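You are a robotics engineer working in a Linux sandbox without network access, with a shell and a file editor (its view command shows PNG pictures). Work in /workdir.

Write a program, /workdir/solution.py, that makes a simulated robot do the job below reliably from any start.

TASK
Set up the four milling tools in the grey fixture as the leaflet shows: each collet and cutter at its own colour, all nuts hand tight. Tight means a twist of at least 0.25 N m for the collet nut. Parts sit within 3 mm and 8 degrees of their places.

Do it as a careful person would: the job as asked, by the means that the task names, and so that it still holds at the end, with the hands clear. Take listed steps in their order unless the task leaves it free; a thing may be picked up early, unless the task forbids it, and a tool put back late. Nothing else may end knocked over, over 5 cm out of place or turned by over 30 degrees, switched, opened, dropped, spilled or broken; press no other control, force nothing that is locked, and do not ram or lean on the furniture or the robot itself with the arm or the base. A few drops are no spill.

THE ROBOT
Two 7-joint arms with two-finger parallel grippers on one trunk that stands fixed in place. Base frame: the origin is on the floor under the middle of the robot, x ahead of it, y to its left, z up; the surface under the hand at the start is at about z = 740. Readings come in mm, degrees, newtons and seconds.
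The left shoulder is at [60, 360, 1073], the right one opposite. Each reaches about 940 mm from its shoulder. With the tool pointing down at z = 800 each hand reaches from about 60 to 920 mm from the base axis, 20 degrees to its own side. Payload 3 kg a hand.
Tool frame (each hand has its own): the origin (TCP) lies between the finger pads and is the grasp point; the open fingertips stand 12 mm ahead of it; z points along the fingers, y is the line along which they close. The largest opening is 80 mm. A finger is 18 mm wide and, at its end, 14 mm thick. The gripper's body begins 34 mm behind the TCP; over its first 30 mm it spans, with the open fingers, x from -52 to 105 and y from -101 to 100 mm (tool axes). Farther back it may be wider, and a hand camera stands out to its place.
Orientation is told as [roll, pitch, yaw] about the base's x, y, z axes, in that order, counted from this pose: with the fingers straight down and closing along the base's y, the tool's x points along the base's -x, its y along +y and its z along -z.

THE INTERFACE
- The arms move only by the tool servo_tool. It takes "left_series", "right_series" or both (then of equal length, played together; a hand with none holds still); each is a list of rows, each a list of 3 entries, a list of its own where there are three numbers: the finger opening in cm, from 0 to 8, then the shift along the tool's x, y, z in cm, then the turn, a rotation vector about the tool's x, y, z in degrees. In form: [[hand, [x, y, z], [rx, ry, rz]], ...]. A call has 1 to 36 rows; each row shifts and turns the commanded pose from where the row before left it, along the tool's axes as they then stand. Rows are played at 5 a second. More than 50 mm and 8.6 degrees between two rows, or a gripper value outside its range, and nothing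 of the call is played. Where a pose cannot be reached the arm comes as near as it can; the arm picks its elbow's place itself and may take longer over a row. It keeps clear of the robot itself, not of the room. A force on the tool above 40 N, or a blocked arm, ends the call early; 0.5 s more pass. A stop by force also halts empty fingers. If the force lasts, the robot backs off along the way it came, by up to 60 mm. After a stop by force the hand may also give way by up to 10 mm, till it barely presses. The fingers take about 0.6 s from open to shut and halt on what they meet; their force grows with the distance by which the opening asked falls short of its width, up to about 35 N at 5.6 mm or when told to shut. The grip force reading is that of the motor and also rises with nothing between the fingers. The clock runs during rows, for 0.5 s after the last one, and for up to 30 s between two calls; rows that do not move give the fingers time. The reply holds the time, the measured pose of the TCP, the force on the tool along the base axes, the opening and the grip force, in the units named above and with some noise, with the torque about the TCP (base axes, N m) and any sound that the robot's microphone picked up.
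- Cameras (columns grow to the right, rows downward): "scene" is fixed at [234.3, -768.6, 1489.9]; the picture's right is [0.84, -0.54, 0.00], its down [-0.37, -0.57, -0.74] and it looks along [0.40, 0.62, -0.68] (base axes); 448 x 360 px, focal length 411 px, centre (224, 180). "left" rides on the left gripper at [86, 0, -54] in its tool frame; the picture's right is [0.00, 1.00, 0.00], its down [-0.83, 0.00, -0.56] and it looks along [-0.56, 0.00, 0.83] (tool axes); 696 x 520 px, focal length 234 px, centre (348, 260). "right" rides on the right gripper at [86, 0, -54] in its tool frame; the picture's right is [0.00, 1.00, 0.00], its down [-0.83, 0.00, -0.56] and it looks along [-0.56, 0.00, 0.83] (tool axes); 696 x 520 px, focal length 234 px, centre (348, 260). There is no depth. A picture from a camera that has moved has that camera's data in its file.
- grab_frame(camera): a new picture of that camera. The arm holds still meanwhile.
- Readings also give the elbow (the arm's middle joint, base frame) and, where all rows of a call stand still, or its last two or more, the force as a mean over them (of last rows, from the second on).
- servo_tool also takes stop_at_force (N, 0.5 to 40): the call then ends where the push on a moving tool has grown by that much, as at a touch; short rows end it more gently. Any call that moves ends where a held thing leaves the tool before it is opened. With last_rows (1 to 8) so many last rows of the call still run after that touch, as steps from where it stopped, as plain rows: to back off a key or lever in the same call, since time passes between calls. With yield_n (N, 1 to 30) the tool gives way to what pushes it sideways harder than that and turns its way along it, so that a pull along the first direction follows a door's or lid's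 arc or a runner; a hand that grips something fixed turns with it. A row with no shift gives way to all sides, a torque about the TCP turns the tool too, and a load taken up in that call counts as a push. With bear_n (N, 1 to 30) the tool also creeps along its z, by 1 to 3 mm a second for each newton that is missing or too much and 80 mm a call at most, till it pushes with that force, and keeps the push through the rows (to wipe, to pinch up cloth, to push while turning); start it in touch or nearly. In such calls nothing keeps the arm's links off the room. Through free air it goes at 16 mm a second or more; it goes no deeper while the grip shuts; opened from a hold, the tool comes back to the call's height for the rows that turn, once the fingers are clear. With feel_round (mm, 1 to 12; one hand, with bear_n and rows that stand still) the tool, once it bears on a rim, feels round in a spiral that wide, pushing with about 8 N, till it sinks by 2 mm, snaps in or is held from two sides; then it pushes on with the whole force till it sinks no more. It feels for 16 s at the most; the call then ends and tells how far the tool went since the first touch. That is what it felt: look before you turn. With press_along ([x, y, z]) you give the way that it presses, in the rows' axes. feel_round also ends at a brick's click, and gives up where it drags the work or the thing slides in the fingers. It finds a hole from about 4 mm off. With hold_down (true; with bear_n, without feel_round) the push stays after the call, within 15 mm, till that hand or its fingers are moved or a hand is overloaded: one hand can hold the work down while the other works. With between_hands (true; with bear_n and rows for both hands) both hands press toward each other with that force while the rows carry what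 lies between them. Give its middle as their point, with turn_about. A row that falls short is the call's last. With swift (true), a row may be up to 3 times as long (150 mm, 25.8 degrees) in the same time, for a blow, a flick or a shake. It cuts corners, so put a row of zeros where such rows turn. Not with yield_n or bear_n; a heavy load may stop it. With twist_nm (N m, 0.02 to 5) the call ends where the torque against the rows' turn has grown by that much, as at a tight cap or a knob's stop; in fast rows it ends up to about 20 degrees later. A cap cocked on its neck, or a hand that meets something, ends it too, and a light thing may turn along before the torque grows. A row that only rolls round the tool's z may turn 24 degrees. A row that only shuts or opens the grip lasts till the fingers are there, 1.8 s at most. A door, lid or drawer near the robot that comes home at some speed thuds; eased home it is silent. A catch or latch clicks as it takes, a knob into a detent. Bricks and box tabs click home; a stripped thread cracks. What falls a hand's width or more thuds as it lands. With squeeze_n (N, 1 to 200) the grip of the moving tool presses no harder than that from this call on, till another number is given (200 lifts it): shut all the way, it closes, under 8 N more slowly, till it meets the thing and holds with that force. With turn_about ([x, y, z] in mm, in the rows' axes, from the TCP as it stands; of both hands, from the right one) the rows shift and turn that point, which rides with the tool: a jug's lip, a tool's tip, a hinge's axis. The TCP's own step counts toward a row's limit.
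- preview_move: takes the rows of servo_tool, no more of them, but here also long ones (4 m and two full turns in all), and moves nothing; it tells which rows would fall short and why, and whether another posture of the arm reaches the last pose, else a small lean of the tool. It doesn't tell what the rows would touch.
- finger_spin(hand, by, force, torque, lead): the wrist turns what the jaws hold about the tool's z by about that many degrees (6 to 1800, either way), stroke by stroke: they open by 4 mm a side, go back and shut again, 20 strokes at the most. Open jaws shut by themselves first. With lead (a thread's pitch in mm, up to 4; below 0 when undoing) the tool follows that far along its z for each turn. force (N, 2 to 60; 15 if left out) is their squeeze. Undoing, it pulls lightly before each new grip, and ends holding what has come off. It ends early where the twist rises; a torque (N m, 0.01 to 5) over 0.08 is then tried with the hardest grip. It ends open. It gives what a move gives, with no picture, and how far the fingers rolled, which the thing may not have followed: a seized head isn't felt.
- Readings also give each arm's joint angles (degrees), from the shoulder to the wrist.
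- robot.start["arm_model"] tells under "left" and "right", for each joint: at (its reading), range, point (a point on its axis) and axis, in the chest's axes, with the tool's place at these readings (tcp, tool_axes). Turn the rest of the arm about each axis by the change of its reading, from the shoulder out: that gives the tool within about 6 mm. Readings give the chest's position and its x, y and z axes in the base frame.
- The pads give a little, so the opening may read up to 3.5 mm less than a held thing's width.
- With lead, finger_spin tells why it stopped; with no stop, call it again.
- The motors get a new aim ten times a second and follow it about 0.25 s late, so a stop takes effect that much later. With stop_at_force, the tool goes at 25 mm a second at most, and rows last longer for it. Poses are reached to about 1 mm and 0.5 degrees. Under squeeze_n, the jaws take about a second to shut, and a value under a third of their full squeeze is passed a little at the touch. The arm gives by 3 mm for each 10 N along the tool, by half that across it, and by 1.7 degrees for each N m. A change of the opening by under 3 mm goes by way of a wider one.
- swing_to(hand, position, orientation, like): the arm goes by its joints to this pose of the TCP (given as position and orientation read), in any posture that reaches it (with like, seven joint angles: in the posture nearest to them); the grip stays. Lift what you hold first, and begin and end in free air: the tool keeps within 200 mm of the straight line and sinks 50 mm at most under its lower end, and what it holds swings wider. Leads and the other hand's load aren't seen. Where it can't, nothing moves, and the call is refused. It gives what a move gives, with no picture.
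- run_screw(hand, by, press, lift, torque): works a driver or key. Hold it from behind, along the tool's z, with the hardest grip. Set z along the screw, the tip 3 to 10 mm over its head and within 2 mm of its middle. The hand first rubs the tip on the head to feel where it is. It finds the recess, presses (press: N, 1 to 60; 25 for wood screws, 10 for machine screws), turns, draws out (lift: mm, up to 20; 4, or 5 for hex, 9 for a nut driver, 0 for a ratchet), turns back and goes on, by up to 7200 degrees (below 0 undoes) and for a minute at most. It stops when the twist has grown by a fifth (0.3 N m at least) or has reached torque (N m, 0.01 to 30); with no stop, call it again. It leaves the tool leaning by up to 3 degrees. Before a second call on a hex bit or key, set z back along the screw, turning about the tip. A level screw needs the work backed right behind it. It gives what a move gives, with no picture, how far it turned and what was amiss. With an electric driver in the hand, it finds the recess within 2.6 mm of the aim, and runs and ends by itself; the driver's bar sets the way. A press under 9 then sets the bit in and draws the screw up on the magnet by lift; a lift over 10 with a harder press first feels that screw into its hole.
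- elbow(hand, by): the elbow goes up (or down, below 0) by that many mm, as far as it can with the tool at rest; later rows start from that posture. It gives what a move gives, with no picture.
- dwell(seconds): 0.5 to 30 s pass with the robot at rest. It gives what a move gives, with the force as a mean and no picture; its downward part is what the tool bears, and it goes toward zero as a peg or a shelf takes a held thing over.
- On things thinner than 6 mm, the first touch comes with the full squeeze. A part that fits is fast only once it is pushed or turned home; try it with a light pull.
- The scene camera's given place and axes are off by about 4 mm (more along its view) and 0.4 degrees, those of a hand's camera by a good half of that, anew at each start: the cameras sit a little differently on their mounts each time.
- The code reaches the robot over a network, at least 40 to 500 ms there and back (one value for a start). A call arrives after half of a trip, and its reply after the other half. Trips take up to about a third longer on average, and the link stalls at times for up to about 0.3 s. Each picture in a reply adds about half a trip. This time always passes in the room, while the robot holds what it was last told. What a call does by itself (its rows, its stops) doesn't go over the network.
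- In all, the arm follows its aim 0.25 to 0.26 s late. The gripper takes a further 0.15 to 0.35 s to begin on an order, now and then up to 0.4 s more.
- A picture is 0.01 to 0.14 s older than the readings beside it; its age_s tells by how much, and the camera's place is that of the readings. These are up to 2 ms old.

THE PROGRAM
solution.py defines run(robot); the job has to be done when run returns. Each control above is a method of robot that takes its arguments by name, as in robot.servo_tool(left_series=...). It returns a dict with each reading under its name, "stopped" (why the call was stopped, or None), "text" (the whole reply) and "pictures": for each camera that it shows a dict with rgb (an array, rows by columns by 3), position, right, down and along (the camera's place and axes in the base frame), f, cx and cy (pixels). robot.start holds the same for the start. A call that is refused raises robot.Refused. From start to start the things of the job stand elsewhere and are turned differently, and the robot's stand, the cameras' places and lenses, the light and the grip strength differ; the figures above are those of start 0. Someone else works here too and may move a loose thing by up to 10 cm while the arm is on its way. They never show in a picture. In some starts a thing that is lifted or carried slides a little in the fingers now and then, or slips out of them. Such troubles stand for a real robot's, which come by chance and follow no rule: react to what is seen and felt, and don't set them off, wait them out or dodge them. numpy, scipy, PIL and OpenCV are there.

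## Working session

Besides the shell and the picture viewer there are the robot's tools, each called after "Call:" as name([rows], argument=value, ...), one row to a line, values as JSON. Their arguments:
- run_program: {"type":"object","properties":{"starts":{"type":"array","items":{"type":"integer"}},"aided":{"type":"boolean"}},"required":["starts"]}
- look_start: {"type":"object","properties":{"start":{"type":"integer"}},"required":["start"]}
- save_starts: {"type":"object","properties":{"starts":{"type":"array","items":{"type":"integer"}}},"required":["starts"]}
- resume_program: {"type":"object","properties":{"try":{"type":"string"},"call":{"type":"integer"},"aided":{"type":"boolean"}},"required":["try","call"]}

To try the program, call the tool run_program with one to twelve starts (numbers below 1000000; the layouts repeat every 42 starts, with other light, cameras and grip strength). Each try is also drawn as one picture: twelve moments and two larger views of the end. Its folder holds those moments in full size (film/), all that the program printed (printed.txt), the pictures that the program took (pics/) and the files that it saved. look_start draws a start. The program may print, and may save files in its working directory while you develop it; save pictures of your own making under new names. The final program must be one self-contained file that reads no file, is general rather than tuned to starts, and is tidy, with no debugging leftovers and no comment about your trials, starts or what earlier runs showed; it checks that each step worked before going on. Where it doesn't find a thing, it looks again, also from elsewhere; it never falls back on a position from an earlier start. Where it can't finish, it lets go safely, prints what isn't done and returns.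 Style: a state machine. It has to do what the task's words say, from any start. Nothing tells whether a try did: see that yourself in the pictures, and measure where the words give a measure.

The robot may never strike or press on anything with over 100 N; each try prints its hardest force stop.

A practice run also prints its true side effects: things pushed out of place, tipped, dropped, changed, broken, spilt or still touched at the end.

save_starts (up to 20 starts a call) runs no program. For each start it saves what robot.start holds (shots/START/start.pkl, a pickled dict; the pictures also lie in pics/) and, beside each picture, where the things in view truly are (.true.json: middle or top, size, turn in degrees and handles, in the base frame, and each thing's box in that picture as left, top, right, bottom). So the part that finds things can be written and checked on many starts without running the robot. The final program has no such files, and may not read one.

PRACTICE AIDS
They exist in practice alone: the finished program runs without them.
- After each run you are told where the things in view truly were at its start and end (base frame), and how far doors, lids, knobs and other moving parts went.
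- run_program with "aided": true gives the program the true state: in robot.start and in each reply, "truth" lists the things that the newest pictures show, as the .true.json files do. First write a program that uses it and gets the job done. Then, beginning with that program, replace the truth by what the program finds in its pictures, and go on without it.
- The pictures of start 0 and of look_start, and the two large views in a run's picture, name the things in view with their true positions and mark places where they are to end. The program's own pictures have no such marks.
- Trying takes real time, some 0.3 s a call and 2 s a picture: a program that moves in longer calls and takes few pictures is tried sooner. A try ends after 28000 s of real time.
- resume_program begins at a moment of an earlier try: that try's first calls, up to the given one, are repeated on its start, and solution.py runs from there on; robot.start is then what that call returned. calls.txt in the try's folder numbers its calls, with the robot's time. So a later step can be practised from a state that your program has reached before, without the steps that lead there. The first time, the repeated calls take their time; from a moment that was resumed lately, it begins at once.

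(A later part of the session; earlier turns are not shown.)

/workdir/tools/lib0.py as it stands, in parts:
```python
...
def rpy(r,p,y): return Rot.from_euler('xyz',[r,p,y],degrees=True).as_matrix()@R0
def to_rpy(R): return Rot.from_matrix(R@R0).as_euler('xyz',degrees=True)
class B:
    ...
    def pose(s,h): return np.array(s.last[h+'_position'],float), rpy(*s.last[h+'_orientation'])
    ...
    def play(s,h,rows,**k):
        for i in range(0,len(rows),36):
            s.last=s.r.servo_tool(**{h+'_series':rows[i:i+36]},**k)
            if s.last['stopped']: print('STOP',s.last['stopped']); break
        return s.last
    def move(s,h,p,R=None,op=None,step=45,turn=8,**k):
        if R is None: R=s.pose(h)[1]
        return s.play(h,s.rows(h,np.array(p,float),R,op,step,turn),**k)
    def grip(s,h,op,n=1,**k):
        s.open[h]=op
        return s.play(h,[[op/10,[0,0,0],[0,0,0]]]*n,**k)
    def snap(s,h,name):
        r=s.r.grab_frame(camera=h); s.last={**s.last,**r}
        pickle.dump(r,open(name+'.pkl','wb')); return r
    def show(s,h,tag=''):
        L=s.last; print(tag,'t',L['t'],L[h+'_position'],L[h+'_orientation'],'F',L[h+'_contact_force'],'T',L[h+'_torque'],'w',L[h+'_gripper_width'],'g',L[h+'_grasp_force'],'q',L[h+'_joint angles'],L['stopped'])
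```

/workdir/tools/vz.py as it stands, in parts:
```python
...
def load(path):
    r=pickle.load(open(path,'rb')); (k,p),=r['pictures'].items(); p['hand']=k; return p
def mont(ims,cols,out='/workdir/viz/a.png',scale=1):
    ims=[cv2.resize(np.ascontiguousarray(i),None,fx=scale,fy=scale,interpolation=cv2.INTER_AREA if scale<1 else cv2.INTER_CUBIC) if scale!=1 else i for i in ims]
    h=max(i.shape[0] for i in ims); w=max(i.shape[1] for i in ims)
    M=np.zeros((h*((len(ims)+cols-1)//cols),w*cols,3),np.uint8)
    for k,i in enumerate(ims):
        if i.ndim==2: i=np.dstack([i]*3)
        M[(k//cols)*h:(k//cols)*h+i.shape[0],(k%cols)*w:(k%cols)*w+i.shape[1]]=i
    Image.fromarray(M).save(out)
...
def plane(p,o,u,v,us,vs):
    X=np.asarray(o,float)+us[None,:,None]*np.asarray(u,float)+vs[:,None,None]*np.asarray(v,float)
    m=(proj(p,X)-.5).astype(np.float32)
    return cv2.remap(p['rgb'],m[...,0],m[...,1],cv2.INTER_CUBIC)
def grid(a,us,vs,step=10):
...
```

```bash
cd /workdir/tools; head -c 900 ../runs/007_start0/printed.txt; python3 -c "
from vz import *
G=[load(f'../runs/007_start0/g{k}.pkl') for k in range(6)]
us=np.arange(-130,130,.55); vs=np.arange(1290,1020,-.55)
ims=[grid(plane(G[k],[520,120,0],[1,0,0],[0,0,1],us,vs),us,vs,25) for k in (0,1,2)]
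print(G[0]['position'])
ims+=[G[k]['rgb'][100:520,110:583] for k in (3,4,5)]
mont(ims,3)
"
```

```text
left [520, 120, 1050] [0, 0, 90] dt 2.9 [520.2, 120.2, 1050.0] [0.1, -0.1, 90.1] [-64.8, -43.8, 79.7, 122.7, 45.2, 73.5, 85.1] None
   fk err [0.1 0.2 0. ] [-0.03  0.02  0.01]
ight_position: [493.5, -168.9, 1090.1]
right_orientation: [0.0, 0.0, -0.1]
right_contact_force: [-0.2, 0.1, 0.5]
right_torque: [-0.02, 0.0, -0.01]
right_gripper_width: 80.0
right_grasp_force: 0.1
right_joint angles: [15.3, -13.6, 8.0, 130.7, 2.1, 62.8, 22.2]
right_elbow: [63.3, -347.1, 1401.3]
chest position: [0.0, 0.0, 1073.0]
chest axes: [[1.0, 0.0, 0.0001], [0.0, 1.0, 0.0], [-0.0001, 0.0, 1.0]]
right [520, -220, 1000] [0, -50, 90] dt 3.6 [520.3, -220.3, 999.9] [0.0, -50.2, 89.8] [91.1, -67.8, -88.5, 143.2, -28.3, 39.7, -65.3] None
   fk err [-0.1 -0.3 -0.2] [-0.01  0.05 -0.12]
left [520, 120, 1050] [0, 0, 0] dt 2.6 [520.3, 120.0, 1049.7] [0.2, -0.1, -0.2] [-9.9, -4.5, 37.0, 126.1, 2.9, 57.5, 25.1] None
   fk err[ 519.2 -317.7  969.1]
```

View /workdir/viz/a.png

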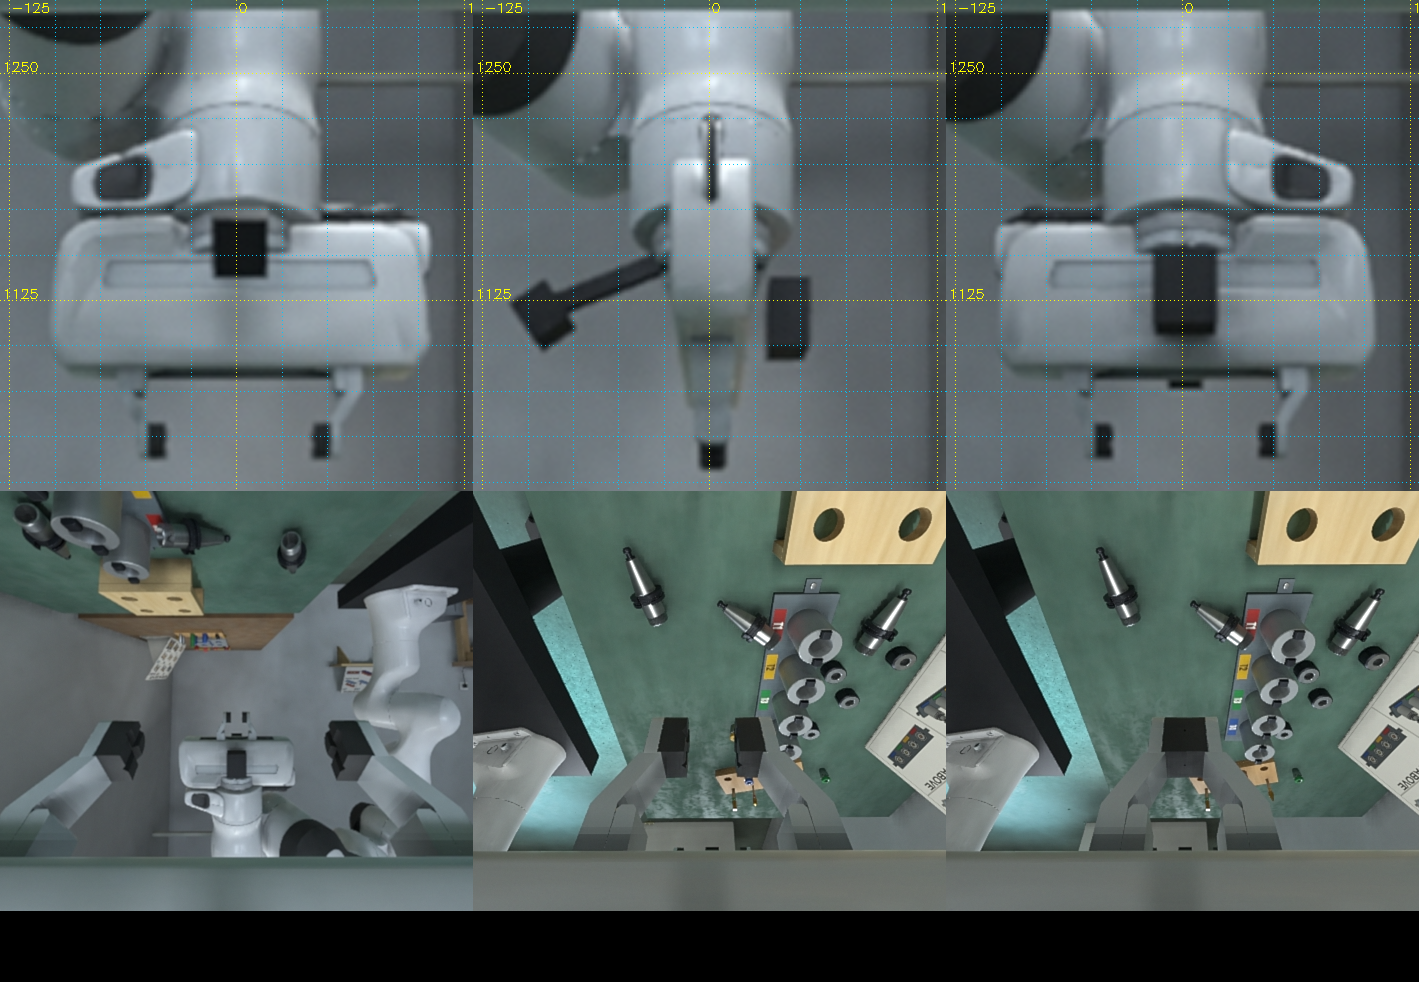

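```bash
cd /workdir; cat >> tools/lib0.py <<'E'
def frame(z,x):
    z=np.array(z,float); z/=np.linalg.norm(z); x=np.array(x,float); x=x-z*(x@z); x/=np.linalg.norm(x)
    return np.stack([x,np.cross(z,x),z],1)
UP=np.array([0,0,1.])
def sw(b,h,p,R,like=None):
    b.last=b.r.swing_to(hand=h,position=[float(v) for v in p],orientation=[float(v) for v in to_rpy(R)],**({'like':like} if like else {}))
def near(b,name,p):
    T=[t for t in b.last['truth'] if name in t['name']]
    t=min(T,key=lambda t:np.linalg.norm(np.array(t['centre'])-p)); return t['centre'],t['yaw'],t['tilt']
def extra(b): 
    return [l for l in b.last['text'].split('\n') if not l.startswith(('left_','right_','chest','t:','left joints','right joints'))]
SOCK=[np.array([680.2,-121.3+y,0]) for y in (135.3,45.1,-45.1,-135.3)]
E
cat > /tmp/e.py <<'E'
def run(robot):
    b=B(robot); h='right'
    sw(b,'left',[300,600,1100],rpy(0,0,0))
    c=np.array([421,85,763.]); a=np.array([np.cos(np.radians(-75)),np.sin(np.radians(-75)),0])
    R=frame(-(a+UP),UP); p=c+41*a
    sw(b,h,p+200*UP,R); b.move(h,p+60*UP,R,op=55); b.snap(h,'p0'); print(near(b,'holder',c))
    b.move(h,p,R,step=15); b.move(h,p,R); b.show(h,'at')
    b.grip(h,0,1); b.show(h,'shut'); print(extra(b)); b.snap(h,'p1')
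    b.move(h,p+200*UP,R,step=25); b.show(h,'up'); print(near(b,'holder',c+200*UP)); b.snap(h,'p2'); print(near(b,'holder',c+200*UP))
    b.last=robot.dwell(seconds=1); b.show(h,'dwell')
    d=np.array([-.5,-.866,0])
    R2=frame(-(d+UP),d); s=SOCK[2]
    sw(b,h,s+UP*1000,R2); b.show(h,'over'); b.move(h,s+UP*935,R2); b.move(h,s+UP*935,R2); b.snap(h,'p3'); print(near(b,'holder',s+900*UP)); b.show(h)
    b.move(h,s+UP*885,R2,step=15); b.show(h)
    b.move(h,s+UP*850,R2,step=3,stop_at_force=5); b.show(h,'down'); print(extra(b),near(b,'holder',s+830*UP)); b.snap(h,'p4')
    b.grip(h,60); b.show(h); print(near(b,'holder',s+830*UP))
    b.move(h,b.pose(h)[0]+80*UP,R2); 
    R=rpy(0,0,0); sw(b,h,s+UP*950,R); b.move(h,s+UP*920,R); b.snap(h,'p5'); print(near(b,'holder',s+830*UP))
E
cat tools/lib0.py /tmp/e.py > solution.py
```

```text
(no output)
```

Call:
run_program(starts=[0], aided=true)

```text
start 0: the program ran to its end; ended at 33 s after 23 calls; force stops 0; side effects: none; picture: runs/008_start0/film.png
truly, at the start (base frame, mm): tool holder middle [739.0, 402.0, 763.0], turned 160.0 degrees; red collet middle [681.0, -443.0, 763.0], turned -162.0 degrees; ball nose cutter middle [642.0, -518.0, 779.0], turned -162.0 degrees; tool holder middle [804.0, 25.0, 763.0], turned -103.0 degrees; yellow collet middle [576.0, -267.0, 757.0], turned -173.0 degrees; taper cutter middle [756.0, -481.0, 781.0], turned -162.0 degrees; tool holder middle [421.0, 85.0, 763.0], turned -75.0 degrees; green collet middle [840.0, -464.0, 757.0], turned -177.0 degrees; end cutter middle [585.0, -537.0, 781.0], turned -162.0 degrees; tool holder middle [579.0, 25.0, 761.0], turned -32.0 degrees; blue collet middle [624.0, -461.0, 763.0], turned -162.0 degrees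; roughing cutter middle [699.0, -500.0, 780.0], turned -162.0 degrees; collet nut middle [874.0, -56.0, 752.0], turned -69.0 degrees; collet nut middle [758.0, -88.0, 752.0], turned -76.0 degrees; collet nut middle [809.0, -161.0, 752.0], turned 143.0 degrees; collet nut middle [755.0, -268.0, 752.0], turned -112.0 degrees
truly, at the end (base frame, mm): tool holder middle [739.0, 402.0, 763.0], turned 160.0 degrees; red collet middle [681.0, -443.0, 763.0], turned -162.0 degrees; ball nose cutter middle [642.0, -518.0, 779.0], turned -162.0 degrees; tool holder middle [804.0, 25.0, 763.0], turned -103.0 degrees; yellow collet middle [576.0, -267.0, 757.0], turned -173.0 degrees; taper cutter middle [756.0, -481.0, 781.0], turned -162.0 degrees; tool holder middle [680.0, -164.0, 821.0], turned 61.0 degrees; green collet middle [840.0, -464.0, 757.0], turned -177.0 degrees; end cutter middle [585.0, -537.0, 781.0], turned -162.0 degrees; tool holder middle [579.0, 25.0, 761.0], turned -32.0 degrees; blue collet middle [624.0, -461.0, 763.0], turned -162.0 degrees; roughing cutter middle [699.0, -500.0, 780.0], turned -162.0 degrees; collet nut middle [874.0, -56.0, 752.0], turned -69.0 degrees; collet nut middle [758.0, -88.0, 752.0], turned -76.0 degrees; collet nut middle [809.0, -161.0, 752.0], turned 143.0 degrees; collet nut middle [755.0, -268.0, 752.0], turned -112.0 degrees
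([421.0, 85.0, 763.0], -75.0, 90)
at t 9.0 [431.4, 44.6, 761.9] [-0.1, 45.3, -75.3] F [0.2, -0.2, -0.8] T [-0.05, -0.06, -0.03] w 55.0 g 0.1 q [28.9, 34.9, 12.2, 124.2, 88.5, 34.0, 31.2] None
shut t 10.3 [431.6, 44.4, 762.0] [-0.1, 45.2, -75.3] F [-0.6, -0.3, 0.6] T [-0.01, -0.01, -0.02] w 31.2 g 34.7 q [29.0, 34.9, 12.2, 124.2, 88.5, 34.0, 31.2] None
[]
up t 13.1 [431.0, 44.1, 963.2] [-0.1, 45.0, -75.3] F [0.0, 0.4, -5.0] T [-0.18, -0.06, -0.03] w 31.2 g 35.2 q [28.6, 5.9, 11.5, 133.8, 69.1, 42.0, 60.3] None
([420.0, 85.0, 964.0], -83.0, 90)
([420.0, 85.0, 964.0], -85.0, 90)
dwell t 15.0 [431.1, 44.3, 962.9] [-0.1, 45.0, -75.3] F [0.6, -0.3, -5.1] T [-0.16, -0.08, 0.01] w 31.2 g 35.2 q [28.6, 5.9, 11.5, 133.8, 69.1, 42.0, 60.3] None
over t 20.7 [679.8, -166.4, 1000.0] [-0.1, -44.8, 59.9] F [-0.1, 0.3, -5.2] T [0.0, -0.01, 0.0] w 31.2 g 34.8 q [-47.0, 29.0, 65.8, 123.6, 29.7, 14.7, -78.4] None
([680.0, -167.0, 892.0], 60.0, 1)
 t 22.6 [680.0, -166.3, 934.9] [-0.2, -45.2, 60.7] F [-0.4, -0.8, -4.9] T [0.01, -0.02, 0.0] w 31.2 g 34.8 q [-42.6, 38.3, 61.1, 123.9, 26.8, 7.6, -82.6] None
 t 24.4 [680.0, -166.8, 884.6] [-0.1, -44.7, 59.7] F [-0.3, 0.7, -4.4] T [0.04, 0.01, -0.01] w 31.2 g 34.4 q [-39.1, 44.9, 57.3, 123.2, 25.0, 2.3, -84.5] None
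STOP stopped in row 7 (right hand): the force on the tool changed by as much as was asked; the commanded pose now lies on the row's line, as far along as the tool got
down t 26.5 [680.0, -167.2, 868.5] [0.0, -44.9, 59.9] F [0.6, 2.0, -4.9] T [0.07, -0.02, 0.02] w 31.2 g 34.8 q [-38.8, 47.5, 56.6, 122.7, 24.0, 1.3, -85.7] stopped in row 7 (right hand): the force on the tool changed by as much as was asked; the commanded pose now lies on the row's line, as far along as the tool got
["stopped in row 7 (right hand): the force on the tool changed by as much as was asked; the commanded pose now lies on the row's line, as far along as the tool got"] ([680.0, -168.0, 826.0], 60.0, 1)
 t 28.0 [680.2, -169.0, 869.0] [0.0, -44.9, 59.9] F [-0.3, 0.9, 0.5] T [0.01, -0.01, -0.04] w 59.5 g 0.1 q [-38.9, 47.5, 56.6, 122.6, 24.0, 1.4, -85.7] None
([680.0, -164.0, 821.0], 61.0, 0)
([680.0, -164.0, 821.0], 61.0, 0)
```

```bash
cd /workdir/tools; python3 -c "
from vz import *
G=[load(f'../runs/008_start0/p{k}.pkl')['rgb'][40:500,98:598] for k in range(6)]
mont(G,3)
"
```

```text
(no output)
```

View /workdir/viz/a.png

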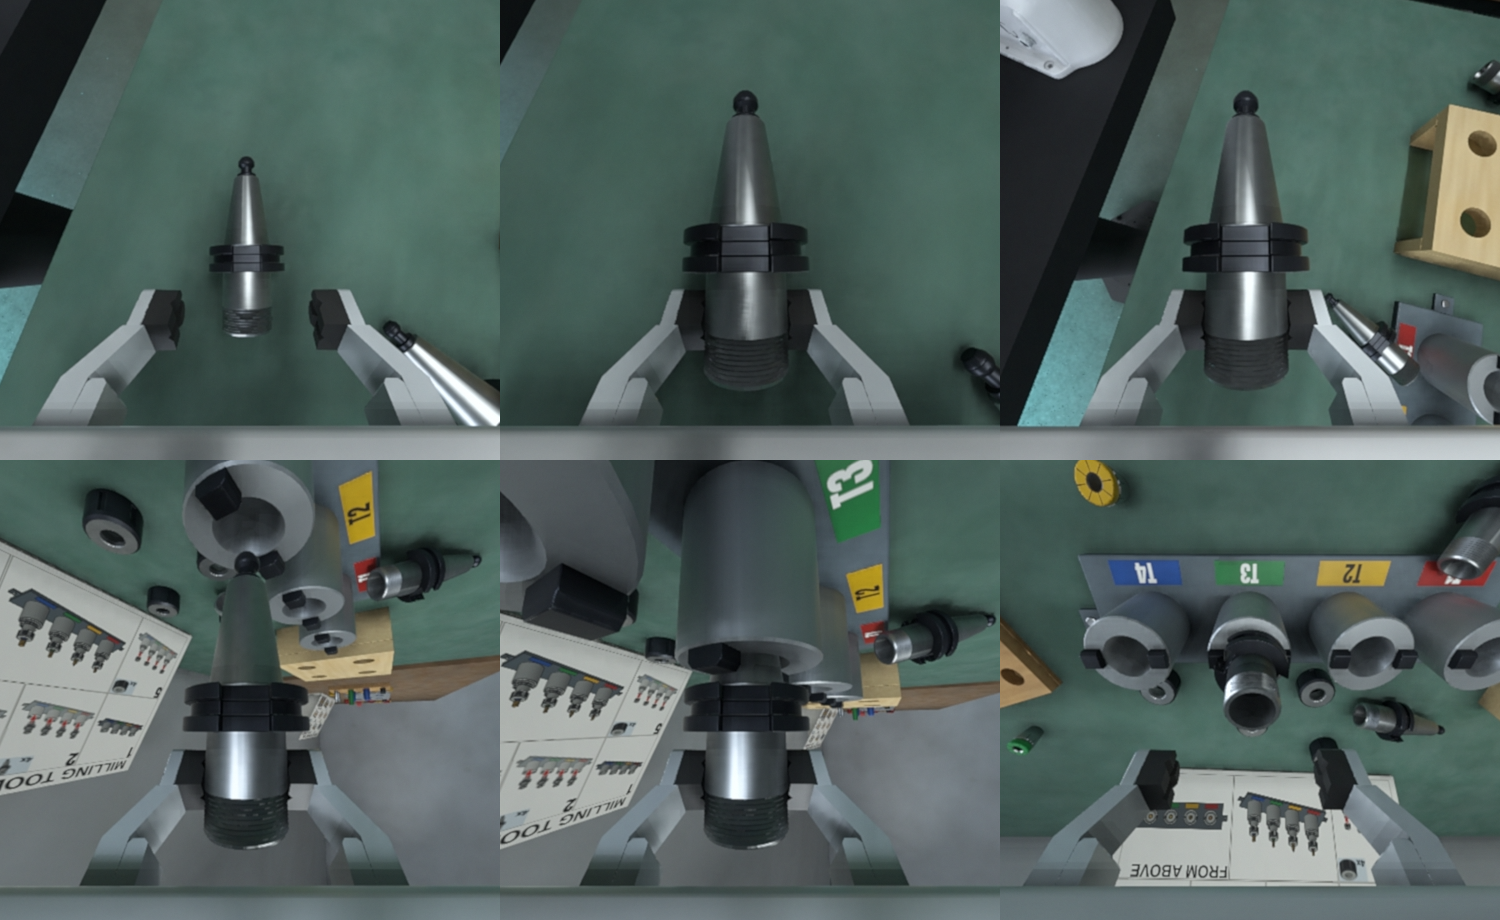

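```bash
cd /workdir; cat > /tmp/e.py <<'E'
def run(robot):
    b=B(robot); h='right'; s=SOCK[2]; R=rpy(0,0,0); b.open[h]=60
    def tr(n,p): print('   >',near(b,n,p),extra(b))
    b.move(h,s+UP*866+[0,1.5,0],R,step=15); b.grip(h,0); b.show(h,'shut'); tr('holder',s+UP*820)
    b.play(h,[[0,[0,0,0],[0,0,-2]]]*30,bear_n=4,twist_nm=.25); b.show(h,'turn'); tr('holder',s+UP*820)
    b.play(h,[[0,[0,0,0],[0,0,0]]]*8,bear_n=10); b.show(h,'press'); tr('holder',s+UP*820)
    b.play(h,[[0,[0,0,0],[0,0,1]]]*20,twist_nm=.25); b.show(h,'back'); tr('holder',s+UP*820)
    b.grip(h,60); tr('holder',s+UP*820)
    b.move(h,s+UP*920,R); b.snap(h,'q0'); tr('holder',s+UP*820)
    # collet
    c=np.array([840,-464,757.]); b.move(h,[800,-464,950],R); b.move(h,c+UP*60,R,op=45); b.snap(h,'q1')
    b.move(h,c+UP*13,R,step=15); b.move(h,c+UP*13,R); b.grip(h,0); b.show(h,'shut'); tr('green',c)
    b.move(h,c+UP*200,R); b.move(h,s+UP*957,R); b.move(h,s+UP*912,R); b.move(h,s+UP*912,R); b.snap(h,'q2'); b.show(h); tr('green',c)
    b.move(h,s+UP*870,R,step=3,stop_at_force=4); b.show(h); tr('green',c); b.snap(h,'q3')
    b.grip(h,50); tr('green',c); b.move(h,s+UP*920,R); b.snap(h,'q4'); tr('green',c)
    # cutter
    c=np.array([585,-537,781.]); b.move(h,s+UP*960,R); b.move(h,c+UP*180,R,op=35); b.move(h,c+UP*60,R); b.snap(h,'q5')
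    b.move(h,c+UP*22,R,step=15); b.move(h,c+UP*22,R); b.grip(h,0); b.show(h,'shut'); tr('end',c)
    b.move(h,c+UP*60,R,step=10); b.move(h,c+UP*200,R); b.move(h,s+UP*981,R); b.move(h,s+UP*950,R); b.move(h,s+UP*950,R); b.snap(h,'q6'); b.show(h); tr('end',c)
    b.move(h,s+UP*890,R,step=3,stop_at_force=4); b.show(h); tr('end',c); b.snap(h,'q7')
E
cat tools/lib0.py /tmp/e.py > solution.py
```

```text
(no output)
```

Call:
resume_program(try="008_start0", call=22, aided=true)

```text
start 0: the program ran to its end; ended at 91 s after 39 calls; force stops 0; side effects: tool cutter2 is still touched; picture: runs/009_start0/film.png
truly, at the start (base frame, mm): tool holder middle [739.0, 402.0, 763.0], turned 160.0 degrees; red collet middle [681.0, -443.0, 763.0], turned -162.0 degrees; ball nose cutter middle [642.0, -518.0, 779.0], turned -162.0 degrees; tool holder middle [804.0, 25.0, 763.0], turned -103.0 degrees; yellow collet middle [576.0, -267.0, 757.0], turned -173.0 degrees; taper cutter middle [756.0, -481.0, 781.0], turned -162.0 degrees; tool holder middle [421.0, 85.0, 763.0], turned -75.0 degrees; green collet middle [840.0, -464.0, 757.0], turned -177.0 degrees; end cutter middle [585.0, -537.0, 781.0], turned -162.0 degrees; tool holder middle [579.0, 25.0, 761.0], turned -32.0 degrees; blue collet middle [624.0, -461.0, 763.0], turned -162.0 degrees; roughing cutter middle [699.0, -500.0, 780.0], turned -162.0 degrees; collet nut middle [874.0, -56.0, 752.0], turned -69.0 degrees; collet nut middle [758.0, -88.0, 752.0], turned -76.0 degrees; collet nut middle [809.0, -161.0, 752.0], turned 143.0 degrees; collet nut middle [755.0, -268.0, 752.0], turned -112.0 degrees
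truly, at the end (base frame, mm): tool holder middle [739.0, 402.0, 763.0], turned 160.0 degrees; red collet middle [681.0, -443.0, 763.0], turned -162.0 degrees; ball nose cutter middle [642.0, -518.0, 779.0], turned -162.0 degrees; tool holder middle [804.0, 25.0, 763.0], turned -103.0 degrees; yellow collet middle [576.0, -267.0, 757.0], turned -173.0 degrees; taper cutter middle [756.0, -481.0, 781.0], turned -162.0 degrees; tool holder middle [680.0, -166.0, 814.0], turned 89.0 degrees; green collet middle [680.0, -166.0, 865.0], turned -175.0 degrees; end cutter middle [680.0, -167.0, 883.0], turned -162.0 degrees; tool holder middle [579.0, 25.0, 761.0], turned -32.0 degrees; blue collet middle [624.0, -461.0, 763.0], turned -162.0 degrees; roughing cutter middle [699.0, -500.0, 780.0], turned -162.0 degrees; collet nut middle [874.0, -56.0, 752.0], turned -69.0 degrees; collet nut middle [758.0, -88.0, 752.0], turned -76.0 degrees; collet nut middle [809.0, -161.0, 752.0], turned 143.0 degrees; collet nut middle [755.0, -268.0, 752.0], turned -112.0 degrees
, 88.0, 0) ['stopped in row 17 (right hand): the torque grew by the amount asked; the commanded pose is now the measured one']
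   > ([680.0, -165.0, 814.0], 88.0, 0) []
   > ([680.0, -165.0, 814.0], 88.0, 0) ['taken']
shut t 59.4 [840.2, -463.6, 770.1] [0.1, 0.3, 0.0] F [0.7, 0.3, 0.2] T [-0.02, 0.0, 0.03] w 23.0 g 34.6 q [-12.3, 71.8, 9.7, 48.1, -10.4, 61.1, -4.2] None
   > ([840.0, -464.0, 757.0], -179.0, 0) []
 t 65.3 [680.3, -167.1, 912.0] [0.1, 0.2, 0.0] F [-0.1, 0.8, -0.6] T [0.0, 0.0, 0.01] w 23.0 g 35.0 q [-0.1, 29.4, 19.3, 103.6, -12.2, 49.2, 24.8] None
   > ([680.0, -167.0, 899.0], -179.0, 0) ['taken']
STOP stopped in row 12 (right hand): the force on the tool changed by as much as was asked; the commanded pose now lies on the row's line, as far along as the tool got
 t 68.6 [681.3, -167.2, 884.2] [0.1, 0.2, 0.0] F [-0.5, 0.1, 0.9] T [-0.01, -0.03, -0.01] w 23.0 g 35.3 q [0.6, 32.1, 18.3, 103.7, -13.2, 46.5, 25.4] stopped in row 12 (right hand): the force on the tool changed by as much as was asked; the commanded pose now lies on the row's line, as far along as the tool got
   > ([681.0, -167.0, 871.0], -179.0, 0) ["stopped in row 12 (right hand): the force on the tool changed by as much as was asked; the commanded pose now lies on the row's line, as far along as the tool got"]
   > ([681.0, -166.0, 865.0], -178.0, 0) []
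   > ([681.0, -166.0, 865.0], -178.0, 0) ['taken']
shut t 79.3 [584.9, -536.4, 802.8] [-0.1, 0.0, 0.2] F [0.4, 0.1, -0.1] T [0.04, 0.02, 0.02] w 11.1 g 35.0 q [-25.3, 27.6, 6.2, 125.7, -6.5, 27.0, -14.2] None
   > ([585.0, -536.0, 781.0], -162.0, 0) []
 t 86.5 [681.1, -167.1, 950.6] [-0.2, 0.2, 0.1] F [-0.7, -0.4, -0.7] T [-0.01, 0.03, 0.0] w 11.1 g 34.8 q [-1.3, 26.4, 20.8, 102.2, -11.4, 53.7, 24.3] None
   > ([681.0, -168.0, 928.0], -162.0, 0) ['taken']
STOP stopped in row 18 (right hand): the force on the tool changed by as much as was asked; the commanded pose now lies on the row's line, as far along as the tool got
 t 91.0 [680.5, -166.9, 904.9] [0.2, 0.0, 0.1] F [-0.3, -0.3, 0.6] T [0.0, -0.01, 0.0] w 11.1 g 34.6 q [-0.5, 30.0, 19.6, 103.9, -12.8, 48.1, 25.2] stopped in row 18 (right hand): the force on the tool changed by as much as was asked; the commanded pose now lies on the row's line, as far along as the tool got
   > ([680.0, -167.0, 883.0], -162.0, 0) ["stopped in row 18 (right hand): the force on the tool changed by as much as was asked; the commanded pose now lies on the row's line, as far along as the tool got"]
```

```bash
cd /workdir/tools; head -12 ../runs/009_start0/printed.txt | sed 's/; the commanded.*//' | cut -c1-200; tail -2 ../runs/009_start0/calls.txt; python3 -c "
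from vz import *
G=[load(f'../runs/009_start0/q{k}.pkl')['rgb'][130:470,178:518] for k in range(8)]
mont(G,4,scale=1.1)
"
```

```text
shut t 36.6 [678.8, -164.8, 865.4] [-0.2, -0.1, -0.3] F [-0.2, 0.4, 0.0] T [-0.09, 0.01, -0.03] w 31.4 g 34.8 q [-0.1, 33.9, 19.2, 104.4, -15.6, 44.3, 27.7] None
   > ([681.0, -165.0, 821.0], 64.0, 0) []
STOP stopped in row 16 (right hand): the torque grew by the amount asked
turn t 40.4 [678.6, -165.4, 858.5] [-0.1, 0.2, 27.2] F [1.0, 0.2, 0.1] T [0.05, -0.08, 0.02] w 31.5 g 35.0 q [-4.1, 35.6, 23.6, 104.0, -19.5, 44.6, 2.5] stopped in row 16 (right hand): the torque grew
   > ([680.0, -165.0, 814.0], 91.0, 1) ['stopped in row 16 (right hand): the torque grew by the amount asked
press t 42.6 [678.9, -165.3, 858.3] [0.0, -0.2, 27.2] F [-7.3, -3.5, 9.8] T [0.11, -0.04, 0.03] w 31.5 g 34.8 q [-4.1, 35.6, 23.5, 104.2, -19.5, 44.1, 2.4] None
   > ([680.0, -165.0, 814.0], 91.0, 0) []
STOP stopped in row 17 (right hand): the torque grew by the amount asked
back t 48.5 [680.1, -164.5, 857.7] [0.0, -0.3, 12.9] F [0.2, -0.4, 0.2] T [0.0, 0.09, 0.0] w 30.4 g 34.4 q [-1.5, 35.1, 20.6, 104.1, -17.1, 43.6, 15.3] stopped in row 17 (right hand): the torque grew 
   > ([680.0, -165.0, 814.0], 88.0, 0) ['stopped in row 17 (right hand): the torque grew by the amount asked
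   > ([680.0, -165.0, 814.0], 88.0, 0) []
   > ([680.0, -165.0, 814.0], 88.0, 0) ['taken']
60 91.0 s servo_tool
61 91.1 s grab_frame
```

View /workdir/viz/a.png

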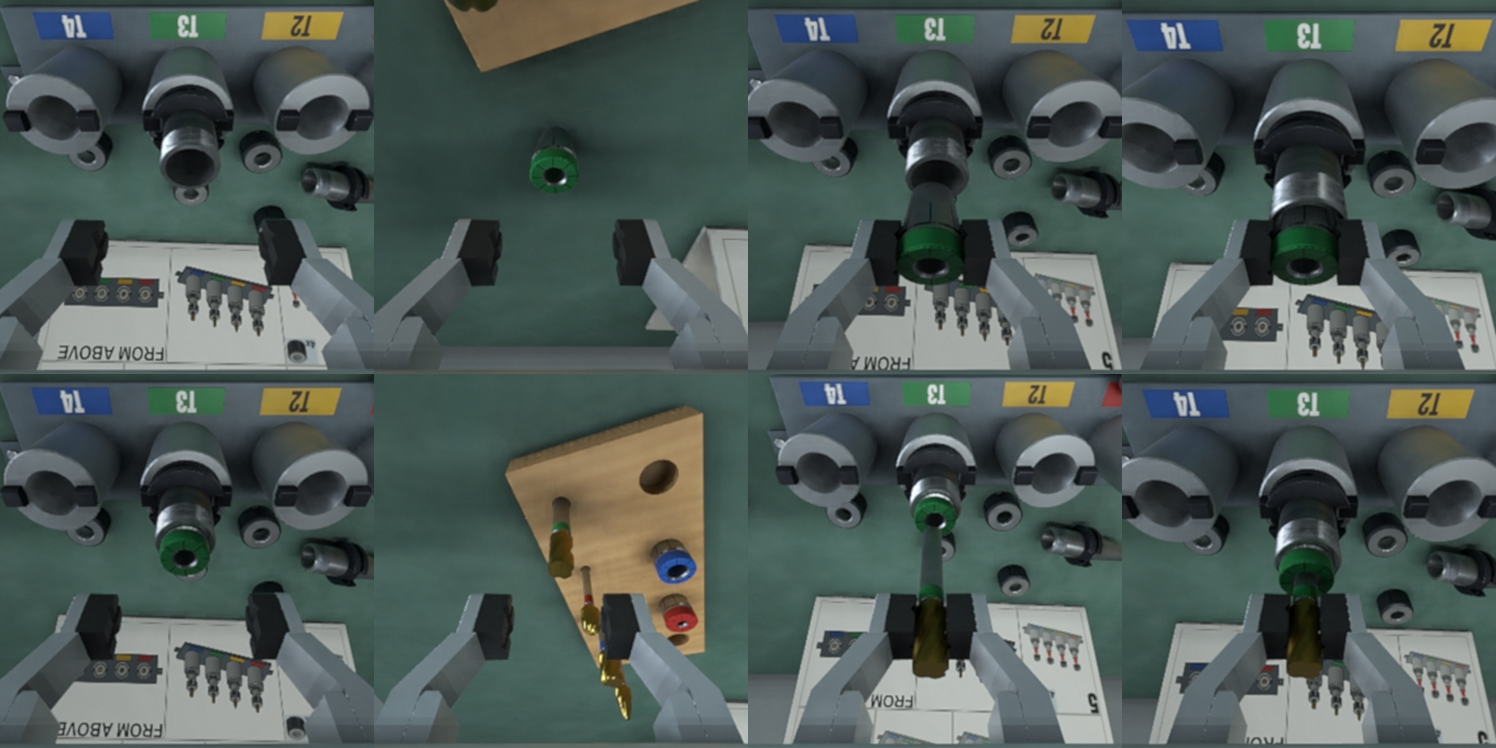

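```bash
cd /workdir; cat > /tmp/e.py <<'E'
def run(robot):
    b=B(robot); h='right'; s=SOCK[2]; R=rpy(0,0,0); b.open[h]=0
    def tr(n,p): print('   >',near(b,n,p),extra(b))
    b.grip(h,40); tr('end',s); b.move(h,s+UP*960,R); b.snap(h,'q0'); tr('end',s)
    c=np.array([809,-161,752.]); b.move(h,c+UP*200,R,op=65); b.move(h,c+UP*100,R); b.snap(h,'q1')
    R=rpy(0,0,0)
    b.move(h,c+UP*12,R,step=15,stop_at_force=8); b.move(h,c+UP*12,R); b.show(h); b.grip(h,0); b.show(h,'shut'); tr('nut',c)
    b.move(h,c+UP*210,R); b.move(h,s+UP*962,R); b.move(h,s+UP*950,R); b.move(h,s+UP*950,R); b.snap(h,'q2'); b.show(h); tr('nut',s+UP*900)
    b.move(h,s+UP*870,R,step=3,stop_at_force=4); b.show(h); tr('nut',s+UP*900); b.snap(h,'q3')
    for i in range(3):
        b.last=robot.finger_spin(hand=h,by=720,force=15,torque=.35,lead=1.5); b.show(h,'spin'); tr('nut',s+UP*900); tr('holder',s+UP*800); print([k for k in b.last if not k.startswith(('left','right_'))]); b.snap(h,'q%d'%(4+i))
    b.open[h]=60; b.move(h,s+UP*960,R); b.snap(h,'q7'); tr('end',s); tr('green',s)
E
cat tools/lib0.py /tmp/e.py > solution.py
```

```text
(no output)
```

Call:
resume_program(try="009_start0", call=60, aided=true)

```text
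start 0: the program ran to its end; ended at 265 s after 24 calls; force stops 0; side effects: none; picture: runs/010_start0/film.png
truly, at the start (base frame, mm): tool holder middle [739.0, 402.0, 763.0], turned 160.0 degrees; red collet middle [681.0, -443.0, 763.0], turned -162.0 degrees; ball nose cutter middle [642.0, -518.0, 779.0], turned -162.0 degrees; tool holder middle [804.0, 25.0, 763.0], turned -103.0 degrees; yellow collet middle [576.0, -267.0, 757.0], turned -173.0 degrees; taper cutter middle [756.0, -481.0, 781.0], turned -162.0 degrees; tool holder middle [421.0, 85.0, 763.0], turned -75.0 degrees; green collet middle [840.0, -464.0, 757.0], turned -177.0 degrees; end cutter middle [585.0, -537.0, 781.0], turned -162.0 degrees; tool holder middle [579.0, 25.0, 761.0], turned -32.0 degrees; blue collet middle [624.0, -461.0, 763.0], turned -162.0 degrees; roughing cutter middle [699.0, -500.0, 780.0], turned -162.0 degrees; collet nut middle [874.0, -56.0, 752.0], turned -69.0 degrees; collet nut middle [758.0, -88.0, 752.0], turned -76.0 degrees; collet nut middle [809.0, -161.0, 752.0], turned 143.0 degrees; collet nut middle [755.0, -268.0, 752.0], turned -112.0 degrees
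truly, at the end (base frame, mm): tool holder middle [739.0, 402.0, 763.0], turned 160.0 degrees; red collet middle [681.0, -443.0, 763.0], turned -162.0 degrees; ball nose cutter middle [642.0, -518.0, 779.0], turned -162.0 degrees; tool holder middle [804.0, 25.0, 763.0], turned -103.0 degrees; yellow collet middle [576.0, -267.0, 757.0], turned -173.0 degrees; taper cutter middle [756.0, -481.0, 781.0], turned -162.0 degrees; tool holder middle [680.0, -165.0, 814.0], turned 89.0 degrees; green collet middle [840.0, -464.0, 757.0], turned -177.0 degrees; end cutter middle [585.0, -537.0, 781.0], turned -162.0 degrees; tool holder middle [579.0, 25.0, 761.0], turned -32.0 degrees; blue collet middle [624.0, -461.0, 763.0], turned -162.0 degrees; roughing cutter middle [699.0, -500.0, 780.0], turned -162.0 degrees; collet nut middle [874.0, -56.0, 752.0], turned -69.0 degrees; collet nut middle [758.0, -88.0, 752.0], turned -76.0 degrees; collet nut middle [680.0, -165.0, 874.0], turned 142.0 degrees; collet nut middle [755.0, -268.0, 752.0], turned -112.0 degrees
.9, 16.2] None
   > ([809.0, -162.0, 753.0], 143.0, 0) []
 t 102.5 [680.0, -167.4, 949.4] [-0.3, 0.2, 0.3] F [-0.2, -0.7, -0.8] T [0.01, 0.01, -0.02] w 41.3 g 35.1 q [13.3, 24.8, 4.5, 102.7, -2.7, 52.8, 18.7] None
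   > ([679.0, -167.0, 935.0], 143.0, 1) ['taken']
STOP stopped in row 21 (right hand): the force on the tool changed by as much as was asked; the commanded pose now lies on the row's line, as far along as the tool got
 t 107.6 [680.7, -165.6, 895.0] [-0.1, 0.0, 0.0] F [2.1, 1.2, -0.5] T [-0.02, -0.05, 0.01] w 41.3 g 35.1 q [13.5, 29.6, 4.3, 104.1, -3.0, 46.4, 19.3] stopped in row 21 (right hand): the force on the tool changed by as much as was asked; the commanded pose now lies on the row's line, as far along as the tool got
   > ([679.0, -166.0, 880.0], 143.0, 0) ["stopped in row 21 (right hand): the force on the tool changed by as much as was asked; the commanded pose now lies on the row's line, as far along as the tool got"]
spin t 162.8 [679.5, -166.1, 892.0] [0.2, 0.3, 0.0] F [0.5, -0.7, -0.8] T [-0.04, 0.01, -0.01] w 63.2 g 0.0 q [14.8, 29.7, 2.8, 104.2, -1.4, 46.3, 18.2] None
   > ([680.0, -166.0, 877.0], 143.0, 0) ['fingers rolled: 720.0', 'strokes: 6']
   > ([680.0, -166.0, 814.0], 88.0, 0) ['fingers rolled: 720.0', 'strokes: 6']
['stopped', 'text', 't', 'chest position', 'chest axes', 'fingers rolled', 'strokes', 'truth', 'pictures']
spin t 219.4 [679.7, -166.2, 890.1] [0.2, 0.2, -0.6] F [0.0, 0.0, -0.4] T [0.03, -0.01, -0.06] w 62.7 g 0.0 q [15.7, 30.0, 1.8, 104.2, -0.8, 46.0, 18.5] None
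   > ([680.0, -166.0, 874.0], 154.0, 0) ['fingers rolled: 720.0', 'strokes: 6']
   > ([680.0, -166.0, 814.0], 88.0, 0) ['fingers rolled: 720.0', 'strokes: 6']
['stopped', 'text', 't', 'chest position', 'chest axes', 'fingers rolled', 'strokes', 'truth', 'pictures']
spin t 263.3 [680.0, -165.3, 891.2] [0.4, 0.1, 35.7] F [0.9, 0.0, 0.3] T [-0.03, -0.02, 0.02] w 63.2 g 0.0 q [9.4, 30.2, 8.8, 104.0, -5.7, 46.4, -14.8] the twist at the wrist rose to the torque asked for
   > ([680.0, -165.0, 874.0], 142.0, 0) ['fingers rolled: 322.0', 'strokes: 5', 'stopped: the twist at the wrist rose to the torque asked for']
   > ([680.0, -165.0, 814.0], 89.0, 0) ['fingers rolled: 322.0', 'strokes: 5', 'stopped: the twist at the wrist rose to the torque asked for']
['stopped', 'text', 't', 'chest position', 'chest axes', 'fingers rolled', 'strokes', 'truth', 'pictures']
   > ([585.0, -537.0, 781.0], -162.0, 0) ['taken']
   > ([840.0, -464.0, 757.0], -177.0, 0) ['taken']
```

```bash
cd /workdir/tools; head -6 ../runs/010_start0/printed.txt | sed 's/; the commanded.*//' | cut -c1-200; sed -n '20,26p;56,64p' ../runs/010_start0/calls.txt; python3 -c "
from vz import *
G=[load(f'../runs/010_start0/q{k}.pkl')['rgb'][130:470,178:518] for k in range(8)]
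mont(G,4,scale=1.1)
"
```

```text
   > ([585.0, -537.0, 781.0], -162.0, 0) []
   > ([585.0, -537.0, 781.0], -162.0, 0) ['taken']
STOP stopped in row 6 (right hand): the force on the tool changed by as much as was asked
 t 95.9 [810.8, -161.7, 767.7] [0.0, 0.6, -0.2] F [13.2, -1.2, 3.6] T [-0.02, 1.29, 0.1] w 64.9 g 0.1 q [12.9, 67.7, 3.4, 55.5, -3.6, 57.4, 16.3] None
shut t 97.6 [810.4, -161.7, 767.2] [0.0, 0.9, -0.2] F [13.7, -1.3, 2.3] T [-0.08, 1.25, 0.09] w 41.3 g 35.0 q [12.8, 67.9, 3.5, 55.1, -3.5, 57.9, 16.2] None
   > ([809.0, -162.0, 753.0], 143.0, 0) []
20 29.0 s servo_tool
21 32.3 s swing_to
22 33.3 s servo_tool
23 34.7 s servo_tool
24 36.6 s servo_tool
25 40.4 s servo_tool
26 42.5 s servo_tool
56 78.4 s servo_tool
57 79.4 s servo_tool
58 80.2 s servo_tool
59 80.3 s grab_frame
60 85.2 s servo_tool
61 86.5 s servo_tool
62 87.5 s servo_tool
63 87.7 s grab_frame
64 89.1 s servo_tool
```

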